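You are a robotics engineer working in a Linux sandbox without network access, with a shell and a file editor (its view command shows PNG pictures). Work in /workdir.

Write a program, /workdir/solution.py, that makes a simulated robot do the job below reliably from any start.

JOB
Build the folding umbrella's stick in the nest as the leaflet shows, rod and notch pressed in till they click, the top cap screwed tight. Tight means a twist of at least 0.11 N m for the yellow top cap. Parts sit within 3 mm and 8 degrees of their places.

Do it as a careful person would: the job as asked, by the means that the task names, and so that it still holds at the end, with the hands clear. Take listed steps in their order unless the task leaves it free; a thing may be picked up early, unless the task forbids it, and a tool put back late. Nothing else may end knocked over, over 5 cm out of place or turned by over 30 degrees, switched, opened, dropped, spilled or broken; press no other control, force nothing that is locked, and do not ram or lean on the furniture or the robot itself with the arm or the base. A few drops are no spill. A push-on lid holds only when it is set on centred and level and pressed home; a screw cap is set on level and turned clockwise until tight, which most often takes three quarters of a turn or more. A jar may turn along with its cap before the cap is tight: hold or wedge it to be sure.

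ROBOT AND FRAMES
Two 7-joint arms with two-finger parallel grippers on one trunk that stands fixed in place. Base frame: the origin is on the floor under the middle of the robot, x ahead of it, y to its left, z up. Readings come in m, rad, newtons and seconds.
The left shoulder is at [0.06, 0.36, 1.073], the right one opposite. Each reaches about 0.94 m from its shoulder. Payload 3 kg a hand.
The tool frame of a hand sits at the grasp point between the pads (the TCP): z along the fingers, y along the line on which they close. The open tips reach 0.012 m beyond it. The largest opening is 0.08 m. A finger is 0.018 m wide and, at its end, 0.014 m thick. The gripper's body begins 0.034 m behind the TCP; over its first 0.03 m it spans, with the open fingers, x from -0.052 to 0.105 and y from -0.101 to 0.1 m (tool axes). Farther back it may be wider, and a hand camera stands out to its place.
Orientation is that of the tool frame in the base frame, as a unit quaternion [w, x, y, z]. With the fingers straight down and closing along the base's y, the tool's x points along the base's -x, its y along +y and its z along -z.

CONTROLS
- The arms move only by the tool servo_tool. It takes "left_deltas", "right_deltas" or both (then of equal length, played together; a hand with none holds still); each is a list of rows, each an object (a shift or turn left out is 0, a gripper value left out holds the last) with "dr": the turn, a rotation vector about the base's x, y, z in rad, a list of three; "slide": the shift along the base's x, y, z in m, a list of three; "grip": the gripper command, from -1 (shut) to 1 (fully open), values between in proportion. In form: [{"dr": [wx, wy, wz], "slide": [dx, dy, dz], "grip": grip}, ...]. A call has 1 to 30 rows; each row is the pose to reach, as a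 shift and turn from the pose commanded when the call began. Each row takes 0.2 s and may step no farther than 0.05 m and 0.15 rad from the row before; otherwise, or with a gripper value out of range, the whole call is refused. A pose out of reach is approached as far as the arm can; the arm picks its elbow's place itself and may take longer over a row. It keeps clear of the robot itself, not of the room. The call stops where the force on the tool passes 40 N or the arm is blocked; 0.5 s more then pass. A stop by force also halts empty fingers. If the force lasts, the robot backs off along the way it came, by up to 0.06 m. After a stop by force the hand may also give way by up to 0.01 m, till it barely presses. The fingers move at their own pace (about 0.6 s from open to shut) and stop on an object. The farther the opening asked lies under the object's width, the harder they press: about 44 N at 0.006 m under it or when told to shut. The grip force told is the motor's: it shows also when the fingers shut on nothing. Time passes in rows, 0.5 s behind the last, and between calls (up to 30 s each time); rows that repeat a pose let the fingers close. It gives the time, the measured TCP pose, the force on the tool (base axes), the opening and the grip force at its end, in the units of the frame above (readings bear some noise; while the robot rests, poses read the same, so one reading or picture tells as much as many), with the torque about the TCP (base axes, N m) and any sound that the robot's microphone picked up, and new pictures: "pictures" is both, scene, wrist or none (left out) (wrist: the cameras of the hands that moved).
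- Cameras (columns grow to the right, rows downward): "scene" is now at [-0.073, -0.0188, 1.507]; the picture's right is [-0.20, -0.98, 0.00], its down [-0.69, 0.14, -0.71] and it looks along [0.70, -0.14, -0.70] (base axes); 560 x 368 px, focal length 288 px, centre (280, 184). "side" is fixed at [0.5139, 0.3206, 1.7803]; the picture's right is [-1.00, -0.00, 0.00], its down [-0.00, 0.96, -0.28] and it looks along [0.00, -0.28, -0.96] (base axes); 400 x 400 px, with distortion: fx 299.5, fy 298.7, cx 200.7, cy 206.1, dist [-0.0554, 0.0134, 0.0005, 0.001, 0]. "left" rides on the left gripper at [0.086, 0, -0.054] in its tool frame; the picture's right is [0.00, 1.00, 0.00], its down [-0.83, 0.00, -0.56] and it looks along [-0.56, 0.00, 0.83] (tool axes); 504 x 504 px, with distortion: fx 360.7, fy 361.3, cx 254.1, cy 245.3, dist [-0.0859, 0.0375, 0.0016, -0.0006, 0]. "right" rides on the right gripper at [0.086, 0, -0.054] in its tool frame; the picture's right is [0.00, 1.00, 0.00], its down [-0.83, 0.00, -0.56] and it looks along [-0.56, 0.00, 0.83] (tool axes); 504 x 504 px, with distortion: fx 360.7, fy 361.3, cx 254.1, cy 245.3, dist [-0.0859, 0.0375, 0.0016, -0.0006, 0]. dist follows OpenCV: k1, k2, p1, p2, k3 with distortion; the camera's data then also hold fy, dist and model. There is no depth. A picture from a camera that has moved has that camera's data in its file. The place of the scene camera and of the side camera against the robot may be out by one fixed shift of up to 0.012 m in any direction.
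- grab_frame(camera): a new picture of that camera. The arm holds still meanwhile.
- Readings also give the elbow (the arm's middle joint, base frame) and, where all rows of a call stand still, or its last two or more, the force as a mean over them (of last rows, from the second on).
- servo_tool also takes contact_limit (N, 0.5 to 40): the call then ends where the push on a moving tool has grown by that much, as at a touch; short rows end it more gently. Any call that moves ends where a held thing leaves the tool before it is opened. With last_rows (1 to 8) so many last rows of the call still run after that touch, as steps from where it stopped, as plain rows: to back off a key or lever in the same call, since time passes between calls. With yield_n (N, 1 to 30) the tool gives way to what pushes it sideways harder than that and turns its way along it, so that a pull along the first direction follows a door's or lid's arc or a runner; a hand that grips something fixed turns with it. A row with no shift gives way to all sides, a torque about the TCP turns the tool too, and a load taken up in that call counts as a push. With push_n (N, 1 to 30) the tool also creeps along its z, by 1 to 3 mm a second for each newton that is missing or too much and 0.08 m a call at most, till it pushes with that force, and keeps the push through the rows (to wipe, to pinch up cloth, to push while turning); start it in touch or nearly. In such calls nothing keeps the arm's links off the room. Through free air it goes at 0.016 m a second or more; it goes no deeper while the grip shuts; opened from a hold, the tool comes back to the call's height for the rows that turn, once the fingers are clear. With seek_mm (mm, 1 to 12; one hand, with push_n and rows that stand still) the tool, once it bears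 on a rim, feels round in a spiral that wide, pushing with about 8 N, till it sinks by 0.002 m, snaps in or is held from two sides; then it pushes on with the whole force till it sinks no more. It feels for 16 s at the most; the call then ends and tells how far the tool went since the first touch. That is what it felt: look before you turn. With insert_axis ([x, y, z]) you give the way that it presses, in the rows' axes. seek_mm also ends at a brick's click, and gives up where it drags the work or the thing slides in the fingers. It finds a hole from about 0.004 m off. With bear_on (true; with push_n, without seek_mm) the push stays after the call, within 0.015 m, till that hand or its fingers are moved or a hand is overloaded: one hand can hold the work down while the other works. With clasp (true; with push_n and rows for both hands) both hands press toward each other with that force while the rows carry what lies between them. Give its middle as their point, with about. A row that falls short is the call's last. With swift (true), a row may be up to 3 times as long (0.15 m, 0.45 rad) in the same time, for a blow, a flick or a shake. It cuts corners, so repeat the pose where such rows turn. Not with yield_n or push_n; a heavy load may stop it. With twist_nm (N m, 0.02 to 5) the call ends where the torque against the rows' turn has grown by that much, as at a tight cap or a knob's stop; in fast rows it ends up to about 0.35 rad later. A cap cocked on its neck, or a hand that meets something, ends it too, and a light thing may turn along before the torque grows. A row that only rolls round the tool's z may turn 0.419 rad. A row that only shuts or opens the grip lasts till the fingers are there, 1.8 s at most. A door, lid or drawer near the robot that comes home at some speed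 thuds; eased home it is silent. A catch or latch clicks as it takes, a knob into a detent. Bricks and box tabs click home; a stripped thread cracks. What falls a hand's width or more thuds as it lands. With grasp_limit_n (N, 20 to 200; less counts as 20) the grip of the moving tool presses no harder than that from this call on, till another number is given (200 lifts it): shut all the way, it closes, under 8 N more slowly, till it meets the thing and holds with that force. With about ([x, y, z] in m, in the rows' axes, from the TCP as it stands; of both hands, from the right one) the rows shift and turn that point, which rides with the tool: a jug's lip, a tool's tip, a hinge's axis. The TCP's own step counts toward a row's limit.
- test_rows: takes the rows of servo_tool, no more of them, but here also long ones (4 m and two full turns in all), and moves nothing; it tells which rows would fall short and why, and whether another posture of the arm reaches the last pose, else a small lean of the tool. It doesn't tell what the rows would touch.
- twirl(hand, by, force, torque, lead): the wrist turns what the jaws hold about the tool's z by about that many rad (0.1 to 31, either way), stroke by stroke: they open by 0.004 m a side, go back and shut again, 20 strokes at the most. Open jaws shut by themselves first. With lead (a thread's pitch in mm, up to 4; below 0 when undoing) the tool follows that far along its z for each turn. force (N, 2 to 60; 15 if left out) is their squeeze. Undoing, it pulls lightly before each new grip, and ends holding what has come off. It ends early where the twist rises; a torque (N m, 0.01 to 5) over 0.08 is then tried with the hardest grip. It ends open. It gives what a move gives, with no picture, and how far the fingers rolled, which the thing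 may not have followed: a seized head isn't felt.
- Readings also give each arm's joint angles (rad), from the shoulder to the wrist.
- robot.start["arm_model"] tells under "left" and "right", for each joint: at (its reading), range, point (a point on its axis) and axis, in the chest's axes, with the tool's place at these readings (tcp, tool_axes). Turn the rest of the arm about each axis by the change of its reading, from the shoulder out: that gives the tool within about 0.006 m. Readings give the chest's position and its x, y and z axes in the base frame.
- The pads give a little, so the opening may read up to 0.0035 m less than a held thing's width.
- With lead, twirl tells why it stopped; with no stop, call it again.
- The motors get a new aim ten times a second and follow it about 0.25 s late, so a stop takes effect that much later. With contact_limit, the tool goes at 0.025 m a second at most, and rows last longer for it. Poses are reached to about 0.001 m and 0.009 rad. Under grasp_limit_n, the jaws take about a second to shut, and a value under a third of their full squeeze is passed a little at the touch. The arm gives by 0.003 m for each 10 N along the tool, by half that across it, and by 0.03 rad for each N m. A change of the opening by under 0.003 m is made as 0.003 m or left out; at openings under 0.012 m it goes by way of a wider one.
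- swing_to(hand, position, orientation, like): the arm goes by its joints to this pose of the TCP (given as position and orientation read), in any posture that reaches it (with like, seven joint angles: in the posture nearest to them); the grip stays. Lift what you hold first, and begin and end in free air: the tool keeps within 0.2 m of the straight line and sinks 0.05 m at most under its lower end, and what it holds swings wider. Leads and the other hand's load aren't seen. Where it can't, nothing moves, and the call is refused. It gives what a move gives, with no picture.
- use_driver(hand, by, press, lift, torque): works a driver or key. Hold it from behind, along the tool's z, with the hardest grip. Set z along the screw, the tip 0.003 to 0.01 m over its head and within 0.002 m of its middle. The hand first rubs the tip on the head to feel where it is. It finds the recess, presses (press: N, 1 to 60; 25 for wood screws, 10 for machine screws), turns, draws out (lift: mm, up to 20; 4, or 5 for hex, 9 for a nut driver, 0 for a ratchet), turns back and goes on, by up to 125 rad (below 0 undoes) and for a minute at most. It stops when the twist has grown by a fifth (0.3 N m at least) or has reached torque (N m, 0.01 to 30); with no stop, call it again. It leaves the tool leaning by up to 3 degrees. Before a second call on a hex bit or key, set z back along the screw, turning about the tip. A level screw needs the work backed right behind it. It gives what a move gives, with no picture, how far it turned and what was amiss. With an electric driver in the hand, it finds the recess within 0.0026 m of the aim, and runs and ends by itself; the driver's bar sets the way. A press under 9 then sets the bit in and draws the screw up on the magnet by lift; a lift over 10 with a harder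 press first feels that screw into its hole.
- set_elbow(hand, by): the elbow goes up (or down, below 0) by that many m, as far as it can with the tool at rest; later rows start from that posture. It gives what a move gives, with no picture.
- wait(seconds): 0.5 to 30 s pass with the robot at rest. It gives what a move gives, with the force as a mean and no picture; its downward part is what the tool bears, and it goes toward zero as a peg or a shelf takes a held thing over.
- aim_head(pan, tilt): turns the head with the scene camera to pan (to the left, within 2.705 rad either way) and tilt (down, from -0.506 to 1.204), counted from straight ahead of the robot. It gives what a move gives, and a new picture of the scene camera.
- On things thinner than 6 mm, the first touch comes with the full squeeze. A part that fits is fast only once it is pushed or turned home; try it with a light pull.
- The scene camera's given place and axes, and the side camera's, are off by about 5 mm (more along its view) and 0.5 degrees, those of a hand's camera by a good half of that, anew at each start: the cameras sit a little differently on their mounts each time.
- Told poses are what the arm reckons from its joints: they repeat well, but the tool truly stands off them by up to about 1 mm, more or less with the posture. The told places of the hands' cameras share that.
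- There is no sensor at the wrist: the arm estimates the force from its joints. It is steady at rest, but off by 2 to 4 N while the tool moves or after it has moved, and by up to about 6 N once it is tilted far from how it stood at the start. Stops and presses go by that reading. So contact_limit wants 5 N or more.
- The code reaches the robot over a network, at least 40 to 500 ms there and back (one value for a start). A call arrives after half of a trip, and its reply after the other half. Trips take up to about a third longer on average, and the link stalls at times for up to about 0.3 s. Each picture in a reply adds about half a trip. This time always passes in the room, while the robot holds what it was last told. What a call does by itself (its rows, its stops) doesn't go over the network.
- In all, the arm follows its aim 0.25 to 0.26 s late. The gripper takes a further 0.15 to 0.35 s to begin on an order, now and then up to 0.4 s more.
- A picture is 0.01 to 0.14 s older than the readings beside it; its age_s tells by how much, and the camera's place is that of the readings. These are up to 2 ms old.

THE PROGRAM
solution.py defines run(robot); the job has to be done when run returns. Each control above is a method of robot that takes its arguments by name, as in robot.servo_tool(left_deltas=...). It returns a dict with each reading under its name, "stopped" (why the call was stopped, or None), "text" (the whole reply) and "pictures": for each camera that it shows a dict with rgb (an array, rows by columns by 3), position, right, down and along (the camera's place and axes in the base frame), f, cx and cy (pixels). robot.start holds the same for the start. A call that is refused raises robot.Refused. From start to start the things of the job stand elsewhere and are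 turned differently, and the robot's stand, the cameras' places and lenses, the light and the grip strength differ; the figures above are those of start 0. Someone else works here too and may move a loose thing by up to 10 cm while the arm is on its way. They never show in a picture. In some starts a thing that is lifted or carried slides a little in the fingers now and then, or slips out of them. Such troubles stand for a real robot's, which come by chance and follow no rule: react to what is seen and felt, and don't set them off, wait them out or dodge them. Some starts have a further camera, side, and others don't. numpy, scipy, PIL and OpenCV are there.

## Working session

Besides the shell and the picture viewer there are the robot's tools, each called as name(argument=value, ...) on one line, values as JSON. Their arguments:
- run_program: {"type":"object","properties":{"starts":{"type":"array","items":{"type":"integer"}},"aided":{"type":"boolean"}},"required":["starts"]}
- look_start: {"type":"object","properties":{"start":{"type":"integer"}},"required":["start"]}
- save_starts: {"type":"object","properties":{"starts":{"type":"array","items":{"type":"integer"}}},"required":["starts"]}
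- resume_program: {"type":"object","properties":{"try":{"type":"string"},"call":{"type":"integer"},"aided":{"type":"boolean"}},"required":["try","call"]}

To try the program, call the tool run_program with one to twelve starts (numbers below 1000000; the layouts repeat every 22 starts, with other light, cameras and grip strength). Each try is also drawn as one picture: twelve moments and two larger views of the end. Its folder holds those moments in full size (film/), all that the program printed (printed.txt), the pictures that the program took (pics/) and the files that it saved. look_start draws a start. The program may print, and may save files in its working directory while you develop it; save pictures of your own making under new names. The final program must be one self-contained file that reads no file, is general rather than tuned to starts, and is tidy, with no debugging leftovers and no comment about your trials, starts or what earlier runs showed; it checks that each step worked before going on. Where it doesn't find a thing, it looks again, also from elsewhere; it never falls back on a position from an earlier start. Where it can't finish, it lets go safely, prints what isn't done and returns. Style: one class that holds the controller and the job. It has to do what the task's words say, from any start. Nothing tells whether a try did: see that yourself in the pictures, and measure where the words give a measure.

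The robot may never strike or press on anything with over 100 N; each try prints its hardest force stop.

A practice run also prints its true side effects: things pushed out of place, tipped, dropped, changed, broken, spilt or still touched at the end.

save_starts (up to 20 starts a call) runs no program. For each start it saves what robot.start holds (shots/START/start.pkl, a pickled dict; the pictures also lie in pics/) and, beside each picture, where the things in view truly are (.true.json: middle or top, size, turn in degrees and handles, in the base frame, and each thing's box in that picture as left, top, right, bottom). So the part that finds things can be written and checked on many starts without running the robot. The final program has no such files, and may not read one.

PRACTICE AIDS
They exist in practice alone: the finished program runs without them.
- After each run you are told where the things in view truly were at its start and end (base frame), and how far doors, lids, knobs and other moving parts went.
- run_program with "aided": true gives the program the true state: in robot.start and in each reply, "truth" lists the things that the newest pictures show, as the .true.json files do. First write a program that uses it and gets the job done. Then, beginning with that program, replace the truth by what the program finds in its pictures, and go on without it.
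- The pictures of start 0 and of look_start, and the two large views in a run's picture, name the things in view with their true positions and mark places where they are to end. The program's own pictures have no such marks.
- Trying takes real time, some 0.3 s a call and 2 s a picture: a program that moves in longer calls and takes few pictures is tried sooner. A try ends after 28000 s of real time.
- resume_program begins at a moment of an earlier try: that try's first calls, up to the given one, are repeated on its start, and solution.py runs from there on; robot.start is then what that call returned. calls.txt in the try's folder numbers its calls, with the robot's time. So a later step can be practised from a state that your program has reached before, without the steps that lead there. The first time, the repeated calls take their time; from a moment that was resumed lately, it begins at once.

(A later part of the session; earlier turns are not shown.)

run_program(starts=[89,91,92,95,100,102,103,94,88,90,93,96])

```text
start 89: the program ran to its end; ended at 1113 s after 438 calls; force stops 0; side effects: none; picture: runs/064_start89/film.png
truly, at the start (base frame, m): yellow handle middle [0.748, -0.179, 0.743], turned -107.0 degrees; silver tube middle [0.78, 0.03, 0.784], turned -90.0 degrees; black tube middle [0.78, -0.03, 0.787], turned -90.0 degrees; blue runner middle [0.848, -0.112, 0.733], turned -89.0 degrees; white rosette middle [0.702, -0.03, 0.744], turned -90.0 degrees; thin inner rod middle [0.78, 0.09, 0.792], turned -90.0 degrees; grey notch middle [0.64, 0.113, 0.735], turned 45.0 degrees; yellow top cap middle [0.853, -0.019, 0.728], turned 153.0 degrees; handle nest middle [0.77, 0.23, 0.736], turned -90.0 degrees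; stick parts board middle [0.74, 0.0, 0.737], turned -90.0 degrees; stick leaflet middle [0.745, 0.527, 0.853], turned -89.0 degrees
truly, at the end (base frame, m): yellow handle middle [0.77, 0.23, 0.761], turned -68.0 degrees; silver tube middle [0.77, 0.23, 0.836], turned -12.0 degrees; black tube middle [0.77, 0.23, 0.846], turned -12.0 degrees; blue runner middle [0.77, 0.23, 0.816], turned -95.0 degrees; white rosette middle [0.769, 0.229, 0.911], turned -44.0 degrees; grey notch middle [0.769, 0.23, 0.906], turned 83.0 degrees; yellow top cap middle [0.769, 0.23, 0.921], turned -22.0 degrees; stick leaflet middle [0.745, 0.527, 0.853], turned -89.0 degrees
truly, parts that move: handle of the blue end nippers turns from 0 (shut) to 15 (open) degrees: 15 at the start, 15 to 15 on the way, 15 at the end; stretcher turns from 0 (shut) to 165 (open) degrees: 0 at the start, 0 to 0 on the way, 0 at the end; stretcher turns from 0 (shut) to 165 (open) degrees: 0 at the start, 0 to 0 on the way, 0 at the end; stretcher turns from 0 (shut) to 165 (open) degrees: 0 at the start, 0 to 0 on the way, 0 at the end; stretcher turns from 0 (shut) to 165 (open) degrees: 0 at the start, 0 to 0 on the way, 0 at the end; spare end of the long tie wire turns from -130 (shut) to 130 (open) degrees: 0 at the start, 0 to 0 on the way, 0 at the end; spare end of the long tie wire turns from -130 (shut) to 130 (open) degrees: 0 at the start, 0 to 0 on the way, 0 at the end; long tie wire turns from -130 (shut) to 130 (open) degrees: 0 at the start, 0 to 0 on the way, 0 at the end
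Trying again: the fingers met something on their way to the cap.
The stick is built and its cap is tight.

start 91: the program ran to its end; ended at 882 s after 423 calls; force stops 0; side effects: none; picture: runs/064_start91/film.png
truly, at the start (base frame, m): yellow handle middle [0.563, -0.039, 0.743], turned 91.0 degrees; silver tube middle [0.679, -0.177, 0.784], turned -90.0 degrees; black tube middle [0.679, -0.237, 0.787], turned -90.0 degrees; blue runner middle [0.653, -0.377, 0.738], turned -52.0 degrees; white rosette middle [0.601, -0.237, 0.744], turned -90.0 degrees; thin inner rod middle [0.679, -0.117, 0.792], turned -90.0 degrees; grey notch middle [0.638, -0.049, 0.732], turned 93.0 degrees; yellow top cap middle [0.687, -0.071, 0.734], turned -147.0 degrees; handle nest middle [0.67, 0.03, 0.736], turned -90.0 degrees; stick leaflet middle [0.634, 0.351, 0.853], turned -88.0 degrees; stretcher middle [0.778, 0.189, 0.721], turned to 0.0 degrees (shut 0.0, open 165.0); stretcher middle [0.796, 0.185, 0.721], turned to 0.0 degrees (shut 0.0, open 165.0); stretcher middle [0.812, 0.181, 0.721], turned to 0.0 degrees (shut 0.0, open 165.0); stretcher middle [0.83, 0.189, 0.721], turned to 0.0 degrees (shut 0.0, open 165.0); stretcher middle [0.846, 0.185, 0.721], turned to 0.0 degrees (shut 0.0, open 165.0); single notch middle [0.855, 0.02, 0.726], turned -90.0 degrees
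truly, at the end (base frame, m): yellow handle middle [0.67, 0.03, 0.761], turned 94.0 degrees; silver tube middle [0.67, 0.03, 0.836], turned -79.0 degrees; black tube middle [0.67, 0.03, 0.846], turned -80.0 degrees; blue runner middle [0.669, 0.03, 0.816], turned -28.0 degrees; white rosette middle [0.669, 0.03, 0.911], turned -127.0 degrees; grey notch middle [0.669, 0.03, 0.906], turned -68.0 degrees; yellow top cap middle [0.669, 0.03, 0.921], turned 124.0 degrees; stick leaflet middle [0.634, 0.351, 0.853], turned -88.0 degrees
truly, parts that move: stretcher turns from 0 (shut) to 165 (open) degrees: 0 at the start, 0 to 0 on the way, 0 at the end; stretcher turns from 0 (shut) to 165 (open) degrees: 0 at the start, 0 to 0 on the way, 0 at the end; stretcher turns from 0 (shut) to 165 (open) degrees: 0 at the start, 0 to 0 on the way, 0 at the end; stretcher turns from 0 (shut) to 165 (open) degrees: 0 at the start, 0 to 0 on the way, 0 at the end; stretcher turns from 0 (shut) to 165 (open) degrees: 0 at the start, 0 to 0 on the way, 0 at the end; handle of the blue end nippers turns from 0 (shut) to 15 (open) degrees: 15 at the start, 15 to 15 on the way, 15 at the end; spare end of the long tie wire turns from -130 (shut) to 130 (open) degrees: 0 at the start, 0 to 0 on the way, 0 at the end; spare end of the long tie wire turns from -130 (shut) to 130 (open) degrees: 0 at the start, 0 to 0 on the way, 0 at the end
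The stick is built and its cap is tight.

start 92: the program ran to its end; ended at 891 s after 411 calls; force stops 0; side effects: none; picture: runs/064_start92/film.png
truly, at the start (base frame, m): yellow handle middle [0.794, -0.01, 0.743], turned -28.0 degrees; silver tube middle [0.723, -0.011, 0.784], turned -89.0 degrees; black tube middle [0.724, -0.071, 0.787], turned -89.0 degrees; blue runner middle [0.663, -0.185, 0.733], turned 91.0 degrees; white rosette middle [0.646, -0.072, 0.744], turned -89.0 degrees; thin inner rod middle [0.722, 0.049, 0.792], turned -89.0 degrees; grey notch middle [0.641, 0.118, 0.732], turned 109.0 degrees; yellow top cap middle [0.567, -0.045, 0.728], turned -26.0 degrees; handle nest middle [0.72, 0.18, 0.736], turned -90.0 degrees; stick leaflet middle [0.681, 0.5, 0.853], turned -88.0 degrees; stretcher middle [0.828, 0.339, 0.721], turned to 0.0 degrees (shut 0.0, open 165.0); stick parts board middle [0.683, -0.041, 0.737], turned -89.0 degrees; stretcher middle [0.846, 0.335, 0.721], turned to 0.0 degrees (shut 0.0, open 165.0); stretcher middle [0.862, 0.331, 0.721], turned to 0.0 degrees (shut 0.0, open 165.0); stretcher middle [0.88, 0.339, 0.721], turned to 0.0 degrees (shut 0.0, open 165.0)
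truly, at the end (base frame, m): yellow handle middle [0.719, 0.18, 0.761], turned 104.0 degrees; silver tube middle [0.72, 0.179, 0.836], turned -100.0 degrees; black tube middle [0.719, 0.179, 0.846], turned -136.0 degrees; blue runner middle [0.719, 0.179, 0.816], turned -142.0 degrees; white rosette middle [0.719, 0.179, 0.911], turned -28.0 degrees; thin inner rod middle [0.719, 0.18, 0.822], turned -122.0 degrees; grey notch middle [0.719, 0.179, 0.906], turned -124.0 degrees; yellow top cap middle [0.719, 0.179, 0.921], turned -14.0 degrees; stick leaflet middle [0.681, 0.5, 0.853], turned -88.0 degrees
truly, parts that move: stretcher turns from 0 (shut) to 165 (open) degrees: 0 at the start, 0 to 0 on the way, 0 at the end; stretcher turns from 0 (shut) to 165 (open) degrees: 0 at the start, 0 to 0 on the way, 0 at the end; stretcher turns from 0 (shut) to 165 (open) degrees: 0 at the start, 0 to 0 on the way, 0 at the end; stretcher turns from 0 (shut) to 165 (open) degrees: 0 at the start, 0 to 0 on the way, 0 at the end; handle of the blue end nippers turns from 0 (shut) to 15 (open) degrees: 15 at the start, 15 to 15 on the way, 15 at the end; stretcher turns from 0 (shut) to 165 (open) degrees: 0 at the start, 0 to 0 on the way, 0 at the end; spare end of the long tie wire turns from -130 (shut) to 130 (open) degrees: 0 at the start, 0 to 0 on the way, 0 at the end; spare end of the long tie wire turns from -130 (shut) to 130 (open) degrees: 0 at the start, 0 to 0 on the way, 0 at the end
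The stick is built and its cap is tight.

start 95: the program ran to its end; ended at 1036 s after 413 calls; force stops 0; side effects: none; picture: runs/064_start95/film.png
truly, at the start (base frame, m): yellow handle middle [0.794, -0.074, 0.743], turned -58.0 degrees; silver tube middle [0.736, -0.085, 0.784], turned -91.0 degrees; black tube middle [0.734, -0.145, 0.787], turned -91.0 degrees; blue runner middle [0.742, 0.03, 0.738], turned -98.0 degrees; white rosette middle [0.656, -0.143, 0.744], turned -91.0 degrees; thin inner rod middle [0.737, -0.025, 0.792], turned -91.0 degrees; grey notch middle [0.609, -0.066, 0.736], turned 142.0 degrees; yellow top cap middle [0.716, -0.234, 0.74], turned 147.0 degrees; handle nest middle [0.72, 0.13, 0.736], turned -90.0 degrees; stick leaflet middle [0.693, 0.47, 0.853], turned -89.0 degrees; stretcher middle [0.828, 0.289, 0.721], turned to 0.0 degrees (shut 0.0, open 165.0); stick parts board middle [0.695, -0.114, 0.737], turned -91.0 degrees; stretcher middle [0.846, 0.285, 0.721], turned to 0.0 degrees (shut 0.0, open 165.0)
truly, at the end (base frame, m): yellow handle middle [0.721, 0.13, 0.761], turned 1.0 degrees; silver tube middle [0.721, 0.13, 0.836], turned -70.0 degrees; black tube middle [0.721, 0.13, 0.846], turned -70.0 degrees; blue runner middle [0.721, 0.129, 0.816], turned -80.0 degrees; white rosette middle [0.721, 0.13, 0.911], turned -77.0 degrees; thin inner rod middle [0.721, 0.13, 0.822], turned -76.0 degrees; grey notch middle [0.721, 0.129, 0.906], turned 142.0 degrees; yellow top cap middle [0.721, 0.129, 0.921], turned 152.0 degrees; stick leaflet middle [0.693, 0.47, 0.853], turned -89.0 degrees
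truly, parts that move: stretcher turns from 0 (shut) to 165 (open) degrees: 0 at the start, 0 to 0 on the way, 0 at the end; stretcher turns from 0 (shut) to 165 (open) degrees: 0 at the start, 0 to 0 on the way, 0 at the end; handle of the blue end nippers turns from 0 (shut) to 15 (open) degrees: 15 at the start, 15 to 15 on the way, 15 at the end; stretcher turns from 0 (shut) to 165 (open) degrees: 0 at the start, 0 to 0 on the way, 0 at the end; stretcher turns from 0 (shut) to 165 (open) degrees: 0 at the start, 0 to 0 on the way, 0 at the end; stretcher turns from 0 (shut) to 165 (open) degrees: 0 at the start, 0 to 0 on the way, 0 at the end; spare end of the long tie wire turns from -130 (shut) to 130 (open) degrees: 0 at the start, 0 to 0 on the way, 0 at the end; spare end of the long tie wire turns from -130 (shut) to 130 (open) degrees: 0 at the start, 0 to 0 on the way, 0 at the end
The stick is built and its cap is tight.

start 100: the program ran to its end; ended at 794 s after 369 calls; force stops 0; side effects: none; picture: runs/064_start100/film.png
truly, at the start (base frame, m): yellow handle middle [0.707, -0.21, 0.755], turned -101.0 degrees; silver tube middle [0.729, -0.073, 0.784], turned -84.0 degrees; black tube middle [0.735, -0.132, 0.787], turned -84.0 degrees; blue runner middle [0.788, -0.176, 0.738], turned -11.0 degrees; white rosette middle [0.657, -0.14, 0.744], turned -84.0 degrees; thin inner rod middle [0.723, -0.013, 0.792], turned -84.0 degrees; grey notch middle [0.777, -0.086, 0.736], turned -17.0 degrees; yellow top cap middle [0.602, -0.11, 0.728], turned 101.0 degrees; handle nest middle [0.72, 0.13, 0.736], turned -90.0 degrees; stick leaflet middle [0.7, 0.421, 0.853], turned -93.0 degrees; stick parts board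 middle [0.692, -0.106, 0.737], turned -84.0 degrees; stretcher middle [0.828, 0.289, 0.721], turned to 0.0 degrees (shut 0.0, open 165.0); stretcher middle [0.846, 0.285, 0.721], turned to 0.0 degrees (shut 0.0, open 165.0); stretcher middle [0.862, 0.281, 0.721], turned to 0.0 degrees (shut 0.0, open 165.0); stretcher middle [0.88, 0.289, 0.721], turned to 0.0 degrees (shut 0.0, open 165.0); single notch middle [0.905, 0.12, 0.726], turned -90.0 degrees
truly, at the end (base frame, m): yellow handle middle [0.72, 0.129, 0.761], turned -55.0 degrees; silver tube middle [0.72, 0.129, 0.836], turned -103.0 degrees; black tube middle [0.72, 0.129, 0.846], turned -67.0 degrees; blue runner middle [0.72, 0.128, 0.816], turned 17.0 degrees; white rosette middle [0.72, 0.128, 0.911], turned -22.0 degrees; thin inner rod middle [0.72, 0.129, 0.822], turned -9.0 degrees; grey notch middle [0.72, 0.129, 0.906], turned 19.0 degrees; yellow top cap middle [0.72, 0.129, 0.921], turned 102.0 degrees; stick leaflet middle [0.7, 0.421, 0.853], turned -93.0 degrees
truly, parts that move: stretcher turns from 0 (shut) to 165 (open) degrees: 0 at the start, 0 to 0 on the way, 0 at the end; stretcher turns from 0 (shut) to 165 (open) degrees: 0 at the start, 0 to 0 on the way, 0 at the end; stretcher turns from 0 (shut) to 165 (open) degrees: 0 at the start, 0 to 0 on the way, 0 at the end; stretcher turns from 0 (shut) to 165 (open) degrees: 0 at the start, 0 to 0 on the way, 0 at the end; handle of the blue end nippers turns from 0 (shut) to 15 (open) degrees: 15 at the start, 15 to 15 on the way, 15 at the end; stretcher turns from 0 (shut) to 165 (open) degrees: 0 at the start, 0 to 0 on the way, 0 at the end; spare end of the long tie wire turns from -130 (shut) to 130 (open) degrees: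 0 at the start, 0 to 0 on the way, 0 at the end; stretcher turns from 0 (shut) to 165 (open) degrees: 0 at the start, 0 to 0 on the way, 0 at the end
The stick is built and its cap is tight.

start 102: the program ran to its end; ended at 928 s after 404 calls; force stops 0; side effects: none; picture: runs/064_start102/film.png
truly, at the start (base frame, m): yellow handle middle [0.582, -0.189, 0.743], turned 35.0 degrees; silver tube middle [0.754, -0.185, 0.784], turned -89.0 degrees; black tube middle [0.755, -0.245, 0.787], turned -89.0 degrees; blue runner middle [0.801, -0.165, 0.738], turned 110.0 degrees; white rosette middle [0.677, -0.246, 0.744], turned -89.0 degrees; thin inner rod middle [0.754, -0.125, 0.792], turned -89.0 degrees; grey notch middle [0.728, -0.078, 0.736], turned 175.0 degrees; yellow top cap middle [0.659, -0.351, 0.734], turned -28.0 degrees; stick leaflet middle [0.689, 0.328, 0.853], turned -85.0 degrees; handle nest middle [0.72, 0.03, 0.736], turned -90.0 degrees; stretcher middle [0.828, 0.189, 0.721], turned to 0.0 degrees (shut 0.0, open 165.0); stretcher middle [0.846, 0.185, 0.721], turned to 0.0 degrees (shut 0.0, open 165.0); stretcher middle [0.862, 0.181, 0.721], turned to 0.0 degrees (shut 0.0, open 165.0); stretcher middle [0.88, 0.189, 0.721], turned to 0.0 degrees (shut 0.0, open 165.0); stretcher middle [0.896, 0.185, 0.721], turned to 0.0 degrees (shut 0.0, open 165.0); single notch middle [0.905, 0.02, 0.726], turned -90.0 degrees
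truly, at the end (base frame, m): yellow handle middle [0.72, 0.03, 0.761], turned 40.0 degrees; silver tube middle [0.72, 0.029, 0.836], turned -74.0 degrees; black tube middle [0.719, 0.029, 0.846], turned -74.0 degrees; blue runner middle [0.72, 0.029, 0.815], turned 106.0 degrees; white rosette middle [0.719, 0.03, 0.911], turned -122.0 degrees; thin inner rod middle [0.72, 0.03, 0.822], turned -72.0 degrees; grey notch middle [0.719, 0.029, 0.906], turned 121.0 degrees; yellow top cap middle [0.719, 0.029, 0.921], turned 102.0 degrees; stick leaflet middle [0.689, 0.328, 0.853], turned -85.0 degrees
truly, parts that move: stretcher turns from 0 (shut) to 165 (open) degrees: 0 at the start, 0 to 0 on the way, 0 at the end; stretcher turns from 0 (shut) to 165 (open) degrees: 0 at the start, 0 to 0 on the way, 0 at the end; stretcher turns from 0 (shut) to 165 (open) degrees: 0 at the start, 0 to 0 on the way, 0 at the end; stretcher turns from 0 (shut) to 165 (open) degrees: 0 at the start, 0 to 0 on the way, 0 at the end; stretcher turns from 0 (shut) to 165 (open) degrees: 0 at the start, 0 to 0 on the way, 0 at the end; handle of the blue end nippers turns from 0 (shut) to 15 (open) degrees: 15 at the start, 15 to 15 on the way, 15 at the end; spare end of the long tie wire turns from -130 (shut) to 130 (open) degrees: 0 at the start, 0 to 0 on the way, 0 at the end; spare end of the long tie wire turns from -130 (shut) to 130 (open) degrees: 0 at the start, 0 to 0 on the way, 0 at the end
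Trying again: the handle is no longer where it was.
The stick is built and its cap is tight.

start 103: the program ran to its end; ended at 1537 s after 690 calls; force stops 0; side effects: none; picture: runs/064_start103/film.png
truly, at the start (base frame, m): yellow handle middle [0.626, -0.292, 0.755], turned -13.0 degrees; silver tube middle [0.692, -0.155, 0.784], turned -91.0 degrees; black tube middle [0.691, -0.215, 0.787], turned -91.0 degrees; blue runner middle [0.698, -0.38, 0.738], turned 68.0 degrees; white rosette middle [0.613, -0.214, 0.744], turned -91.0 degrees; thin inner rod middle [0.693, -0.095, 0.792], turned -91.0 degrees; grey notch middle [0.743, -0.145, 0.736], turned 7.0 degrees; yellow top cap middle [0.691, -0.036, 0.731], turned -153.0 degrees; handle nest middle [0.67, 0.03, 0.736], turned -90.0 degrees; stick leaflet middle [0.652, 0.366, 0.853], turned -91.0 degrees; stick parts board middle [0.652, -0.184, 0.737], turned -91.0 degrees; stretcher middle [0.778, 0.189, 0.721], turned to 0.0 degrees (shut 0.0, open 165.0)
truly, at the end (base frame, m): yellow handle middle [0.67, 0.03, 0.761], turned 1.0 degrees; silver tube middle [0.67, 0.029, 0.836], turned -84.0 degrees; black tube middle [0.67, 0.029, 0.846], turned -84.0 degrees; blue runner middle [0.67, 0.029, 0.815], turned 96.0 degrees; white rosette middle [0.671, 0.029, 0.911], turned -160.0 degrees; grey notch middle [0.671, 0.029, 0.906], turned 76.0 degrees; yellow top cap middle [0.671, 0.029, 0.921], turned -94.0 degrees; stick leaflet middle [0.652, 0.366, 0.853], turned -91.0 degrees
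truly, parts that move: stretcher turns from 0 (shut) to 165 (open) degrees: 0 at the start, 0 to 0 on the way, 0 at the end; stretcher turns from 0 (shut) to 165 (open) degrees: 0 at the start, 0 to 0 on the way, 0 at the end; stretcher turns from 0 (shut) to 165 (open) degrees: 0 at the start, 0 to 0 on the way, 0 at the end; stretcher turns from 0 (shut) to 165 (open) degrees: 0 at the start, 0 to 0 on the way, 0 at the end; handle of the blue end nippers turns from 0 (shut) to 15 (open) degrees: 15 at the start, 15 to 15 on the way, 15 at the end; spare end of the long tie wire turns from -130 (shut) to 130 (open) degrees: 0 at the start, 0 to 0 on the way, 0 at the end; spare end of the long tie wire turns from -130 (shut) to 130 (open) degrees: 0 at the start, 0 to 0 on the way, 0 at the end; spare end of the long tie wire turns from -130 (shut) to 130 (open) degrees: 0 at the start, 0 to 0 on the way, 0 at the end
Trying again: the rod does not go into its place.
Trying again: the left arm was stopped: stopped (left hand): the held thing left the tool; the commanded pose is now the measured one.
Trying again: the runner is no longer in the right hand.
The stick is built and its cap is tight.

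start 94: the program ran to its end; ended at 1022 s after 430 calls; force stops 0; side effects: none; picture: runs/064_start94/film.png
truly, at the start (base frame, m): yellow handle middle [0.572, -0.307, 0.743], turned 18.0 degrees; silver tube middle [0.73, -0.17, 0.784], turned -90.0 degrees; black tube middle [0.73, -0.23, 0.787], turned -90.0 degrees; blue runner middle [0.661, -0.151, 0.75], turned 54.0 degrees; white rosette middle [0.652, -0.23, 0.744], turned -90.0 degrees; thin inner rod middle [0.73, -0.11, 0.792], turned -90.0 degrees; grey notch middle [0.651, -0.023, 0.735], turned 124.0 degrees; yellow top cap middle [0.793, -0.175, 0.728], turned 42.0 degrees; handle nest middle [0.72, 0.03, 0.736], turned -90.0 degrees; stick leaflet middle [0.675, 0.367, 0.853], turned -90.0 degrees; stick parts board middle [0.69, -0.2, 0.737], turned -90.0 degrees; stretcher middle [0.828, 0.189, 0.721], turned to 0.0 degrees (shut 0.0, open 165.0); stretcher middle [0.846, 0.185, 0.721], turned to 0.0 degrees (shut 0.0, open 165.0); stretcher middle [0.862, 0.181, 0.721], turned to 0.0 degrees (shut 0.0, open 165.0); stretcher middle [0.88, 0.189, 0.721], turned to 0.0 degrees (shut 0.0, open 165.0)
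truly, at the end (base frame, m): yellow handle middle [0.72, 0.03, 0.761], turned 38.0 degrees; black tube middle [0.721, 0.03, 0.846], turned -71.0 degrees; blue runner middle [0.721, 0.03, 0.815], turned 73.0 degrees; white rosette middle [0.72, 0.03, 0.911], turned -153.0 degrees; grey notch middle [0.721, 0.03, 0.906], turned 11.0 degrees; yellow top cap middle [0.721, 0.03, 0.921], turned 102.0 degrees; stick leaflet middle [0.675, 0.367, 0.853], turned -90.0 degrees
truly, parts that move: stretcher turns from 0 (shut) to 165 (open) degrees: 0 at the start, 0 to 0 on the way, 0 at the end; stretcher turns from 0 (shut) to 165 (open) degrees: 0 at the start, 0 to 0 on the way, 0 at the end; stretcher turns from 0 (shut) to 165 (open) degrees: 0 at the start, 0 to 0 on the way, 0 at the end; stretcher turns from 0 (shut) to 165 (open) degrees: 0 at the start, 0 to 0 on the way, 0 at the end; handle of the blue end nippers turns from 0 (shut) to 15 (open) degrees: 15 at the start, 15 to 15 on the way, 15 at the end; spare end of the long tie wire turns from -130 (shut) to 130 (open) degrees: 0 at the start, 0 to 0 on the way, 0 at the end; stretcher turns from 0 (shut) to 165 (open) degrees: 0 at the start, 0 to 0 on the way, 0 at the end; spare end of the long tie wire turns from -130 (shut) to 130 (open) degrees: 0 at the start, 0 to 0 on the way, 0 at the end
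The stick is built and its cap is tight.

start 88: the program ran to its end; ended at 745 s after 351 calls; force stops 0; side effects: none; picture: runs/064_start88/film.png
truly, at the start (base frame, m): yellow handle middle [0.574, -0.312, 0.743], turned 71.0 degrees; silver tube middle [0.76, -0.156, 0.784], turned -95.0 degrees; black tube middle [0.754, -0.215, 0.787], turned -95.0 degrees; blue runner middle [0.692, -0.278, 0.75], turned -107.0 degrees; white rosette middle [0.677, -0.209, 0.744], turned -95.0 degrees; thin inner rod middle [0.765, -0.096, 0.792], turned -95.0 degrees; grey notch middle [0.729, -0.353, 0.735], turned -63.0 degrees; yellow top cap middle [0.563, -0.159, 0.728], turned 45.0 degrees; handle nest middle [0.72, 0.03, 0.736], turned -90.0 degrees; stick leaflet middle [0.689, 0.355, 0.853], turned -84.0 degrees; stick parts board middle [0.717, -0.182, 0.737], turned -95.0 degrees; stretcher middle [0.828, 0.189, 0.721], turned to 0.0 degrees (shut 0.0, open 165.0)
truly, at the end (base frame, m): yellow handle middle [0.72, 0.03, 0.761], turned 91.0 degrees; silver tube middle [0.72, 0.03, 0.836], turned -90.0 degrees; black tube middle [0.719, 0.031, 0.846], turned -90.0 degrees; blue runner middle [0.719, 0.031, 0.816], turned -93.0 degrees; white rosette middle [0.718, 0.031, 0.911], turned -168.0 degrees; thin inner rod middle [0.72, 0.03, 0.822], turned -81.0 degrees; grey notch middle [0.719, 0.031, 0.906], turned -49.0 degrees; yellow top cap middle [0.719, 0.031, 0.921], turned 108.0 degrees; stick leaflet middle [0.689, 0.355, 0.853], turned -84.0 degrees
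truly, parts that move: stretcher turns from 0 (shut) to 165 (open) degrees: 0 at the start, 0 to 0 on the way, 0 at the end; stretcher turns from 0 (shut) to 165 (open) degrees: 0 at the start, 0 to 0 on the way, 0 at the end; stretcher turns from 0 (shut) to 165 (open) degrees: 0 at the start, 0 to 0 on the way, 0 at the end; stretcher turns from 0 (shut) to 165 (open) degrees: 0 at the start, 0 to 0 on the way, 0 at the end; handle of the blue end nippers turns from 0 (shut) to 15 (open) degrees: 15 at the start, 15 to 15 on the way, 15 at the end; spare end of the long tie wire turns from -130 (shut) to 130 (open) degrees: 0 at the start, 0 to 0 on the way, 0 at the end; spare end of the long tie wire turns from -130 (shut) to 130 (open) degrees: 0 at the start, 0 to 0 on the way, 0 at the end; spare end of the long tie wire turns from -130 (shut) to 130 (open) degrees: 0 at the start, 0 to 0 on the way, 0 at the end
The stick is built and its cap is tight.

start 90: the program ran to its end; ended at 962 s after 466 calls; force stops 0; side effects: none; picture: runs/064_start90/film.png
truly, at the start (base frame, m): yellow handle middle [0.759, -0.063, 0.736], turned -88.0 degrees; silver tube middle [0.68, -0.12, 0.784], turned -90.0 degrees; black tube middle [0.68, -0.18, 0.787], turned -90.0 degrees; blue runner middle [0.573, -0.008, 0.738], turned 60.0 degrees; white rosette middle [0.602, -0.18, 0.744], turned -90.0 degrees; thin inner rod middle [0.68, -0.06, 0.792], turned -90.0 degrees; grey notch middle [0.748, -0.189, 0.735], turned 30.0 degrees; yellow top cap middle [0.54, -0.137, 0.728], turned -70.0 degrees; stick leaflet middle [0.635, 0.371, 0.853], turned -90.0 degrees; handle nest middle [0.67, 0.08, 0.736], turned -90.0 degrees; stick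 parts board middle [0.64, -0.15, 0.737], turned -90.0 degrees; stretcher middle [0.778, 0.239, 0.721], turned to 0.0 degrees (shut 0.0, open 165.0); stretcher middle [0.796, 0.235, 0.721], turned to 0.0 degrees (shut 0.0, open 165.0); stretcher middle [0.812, 0.231, 0.721], turned to 0.0 degrees (shut 0.0, open 165.0); stretcher middle [0.83, 0.239, 0.721], turned to 0.0 degrees (shut 0.0, open 165.0); umbrella rib middle [0.775, 0.383, 0.721], turned -90.0 degrees
truly, at the end (base frame, m): yellow handle middle [0.671, 0.08, 0.761], turned -102.0 degrees; silver tube middle [0.671, 0.079, 0.836], turned -79.0 degrees; black tube middle [0.671, 0.079, 0.846], turned -79.0 degrees; blue runner middle [0.671, 0.079, 0.815], turned 137.0 degrees; white rosette middle [0.671, 0.079, 0.911], turned -109.0 degrees; grey notch middle [0.671, 0.079, 0.906], turned 105.0 degrees; yellow top cap middle [0.671, 0.079, 0.921], turned -27.0 degrees; stick leaflet middle [0.635, 0.371, 0.853], turned -90.0 degrees
truly, parts that move: stretcher turns from 0 (shut) to 165 (open) degrees: 0 at the start, 0 to 0 on the way, 0 at the end; stretcher turns from 0 (shut) to 165 (open) degrees: 0 at the start, 0 to 0 on the way, 0 at the end; stretcher turns from 0 (shut) to 165 (open) degrees: 0 at the start, 0 to 0 on the way, 0 at the end; stretcher turns from 0 (shut) to 165 (open) degrees: 0 at the start, 0 to 0 on the way, 0 at the end; handle of the blue end nippers turns from 0 (shut) to 15 (open) degrees: 15 at the start, 15 to 15 on the way, 15 at the end; desk fan vanes turns from 0 (shut) to 180 (open) degrees: 0 at the start, 0 to 0 on the way, 0 at the end; spare end of the long tie wire turns from -130 (shut) to 130 (open) degrees: 0 at the start, 0 to 0 on the way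, 0 at the end; spare end of the long tie wire turns from -130 (shut) to 130 (open) degrees: 0 at the start, 0 to 0 on the way, 0 at the end
The stick is built and its cap is tight.

start 93: the program ran to its end; ended at 1030 s after 435 calls; force stops 0; side effects: none; picture: runs/064_start93/film.png
truly, at the start (base frame, m): yellow handle middle [0.754, -0.023, 0.736], turned -46.0 degrees; silver tube middle [0.686, -0.146, 0.784], turned -92.0 degrees; black tube middle [0.684, -0.206, 0.787], turned -92.0 degrees; blue runner middle [0.738, -0.201, 0.738], turned 43.0 degrees; white rosette middle [0.606, -0.203, 0.744], turned -92.0 degrees; thin inner rod middle [0.688, -0.086, 0.792], turned -92.0 degrees; grey notch middle [0.536, -0.267, 0.735], turned -67.0 degrees; yellow top cap middle [0.523, -0.049, 0.728], turned 44.0 degrees; handle nest middle [0.67, 0.08, 0.736], turned -90.0 degrees; stick parts board middle [0.645, -0.174, 0.737], turned -92.0 degrees; stick leaflet middle [0.65, 0.381, 0.853], turned -91.0 degrees; stretcher middle [0.778, 0.239, 0.721], turned to 0.0 degrees (shut 0.0, open 165.0); handle of the blue end nippers middle [0.804, -0.193, 0.725], turned to 15.0 degrees (shut 0.0, open 15.0); stretcher middle [0.796, 0.235, 0.721], turned to 0.0 degrees (shut 0.0, open 165.0)
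truly, at the end (base frame, m): yellow handle middle [0.67, 0.079, 0.761], turned -138.0 degrees; silver tube middle [0.67, 0.079, 0.836], turned -85.0 degrees; black tube middle [0.67, 0.079, 0.846], turned -85.0 degrees; blue runner middle [0.67, 0.08, 0.816], turned 70.0 degrees; white rosette middle [0.669, 0.079, 0.911], turned -130.0 degrees; thin inner rod middle [0.67, 0.079, 0.822], turned -93.0 degrees; grey notch middle [0.67, 0.079, 0.906], turned -13.0 degrees; yellow top cap middle [0.67, 0.079, 0.921], turned 35.0 degrees; stick leaflet middle [0.65, 0.381, 0.853], turned -91.0 degrees
truly, parts that move: stretcher turns from 0 (shut) to 165 (open) degrees: 0 at the start, 0 to 0 on the way, 0 at the end; handle of the blue end nippers turns from 0 (shut) to 15 (open) degrees: 15 at the start, 15 to 15 on the way, 15 at the end; stretcher turns from 0 (shut) to 165 (open) degrees: 0 at the start, 0 to 0 on the way, 0 at the end; stretcher turns from 0 (shut) to 165 (open) degrees: 0 at the start, 0 to 0 on the way, 0 at the end; stretcher turns from 0 (shut) to 165 (open) degrees: 0 at the start, 0 to 0 on the way, 0 at the end; desk fan vanes turns from 0 (shut) to 180 (open) degrees: 0 at the start, 0 to 0 on the way, 0 at the end; long tie wire turns from -130 (shut) to 130 (open) degrees: 0 at the start, 0 to 0 on the way, 0 at the end; long tie wire turns from -130 (shut) to 130 (open) degrees: 0 at the start, 0 to 0 on the way, 0 at the end
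The stick is built and its cap is tight.

start 96: the program ran to its end; ended at 911 s after 409 calls; force stops 0; side effects: none; picture: runs/064_start96/film.png
truly, at the start (base frame, m): yellow handle middle [0.691, -0.163, 0.743], turned -137.0 degrees; silver tube middle [0.751, 0.038, 0.784], turned -93.0 degrees; black tube middle [0.748, -0.022, 0.787], turned -93.0 degrees; blue runner middle [0.619, 0.055, 0.738], turned 177.0 degrees; white rosette middle [0.67, -0.018, 0.744], turned -93.0 degrees; thin inner rod middle [0.753, 0.098, 0.792], turned -93.0 degrees; grey notch middle [0.591, -0.081, 0.735], turned -84.0 degrees; yellow top cap middle [0.76, -0.168, 0.728], turned 119.0 degrees; handle nest middle [0.72, 0.23, 0.736], turned -90.0 degrees; stick leaflet middle [0.707, 0.539, 0.853], turned -89.0 degrees; stick parts board middle [0.709, 0.01, 0.737], turned -93.0 degrees; stretcher middle [0.828, 0.389, 0.721], turned to 0.0 degrees (shut 0.0, open 165.0); stretcher middle [0.846, 0.385, 0.721], turned to 0.0 degrees (shut 0.0, open 165.0)
truly, at the end (base frame, m): yellow handle middle [0.721, 0.23, 0.761], turned -52.0 degrees; silver tube middle [0.721, 0.23, 0.836], turned 11.0 degrees; black tube middle [0.721, 0.23, 0.846], turned -24.0 degrees; blue runner middle [0.721, 0.23, 0.816], turned -135.0 degrees; white rosette middle [0.721, 0.23, 0.911], turned -42.0 degrees; grey notch middle [0.722, 0.23, 0.906], turned -20.0 degrees; yellow top cap middle [0.722, 0.23, 0.921], turned 140.0 degrees; stick leaflet middle [0.707, 0.539, 0.853], turned -89.0 degrees
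truly, parts that move: stretcher turns from 0 (shut) to 165 (open) degrees: 0 at the start, 0 to 0 on the way, 0 at the end; stretcher turns from 0 (shut) to 165 (open) degrees: 0 at the start, 0 to 0 on the way, 0 at the end; handle of the blue end nippers turns from 0 (shut) to 15 (open) degrees: 15 at the start, 15 to 15 on the way, 15 at the end; stretcher turns from 0 (shut) to 165 (open) degrees: 0 at the start, 0 to 0 on the way, 0 at the end; stretcher turns from 0 (shut) to 165 (open) degrees: 0 at the start, 0 to 0 on the way, 0 at the end; spare end of the long tie wire turns from -130 (shut) to 130 (open) degrees: 0 at the start, 0 to 0 on the way, 0 at the end; spare end of the long tie wire turns from -130 (shut) to 130 (open) degrees: 0 at the start, 0 to 0 on the way, 0 at the end; long tie wire turns from -130 (shut) to 130 (open) degrees: -0 at the start, -0 to -0 on the way, -0 at the end
Trying again: the left arm was stopped: stopped (left hand): the held thing left the tool; the commanded pose is now the measured one.
The stick is built and its cap is tight.
```

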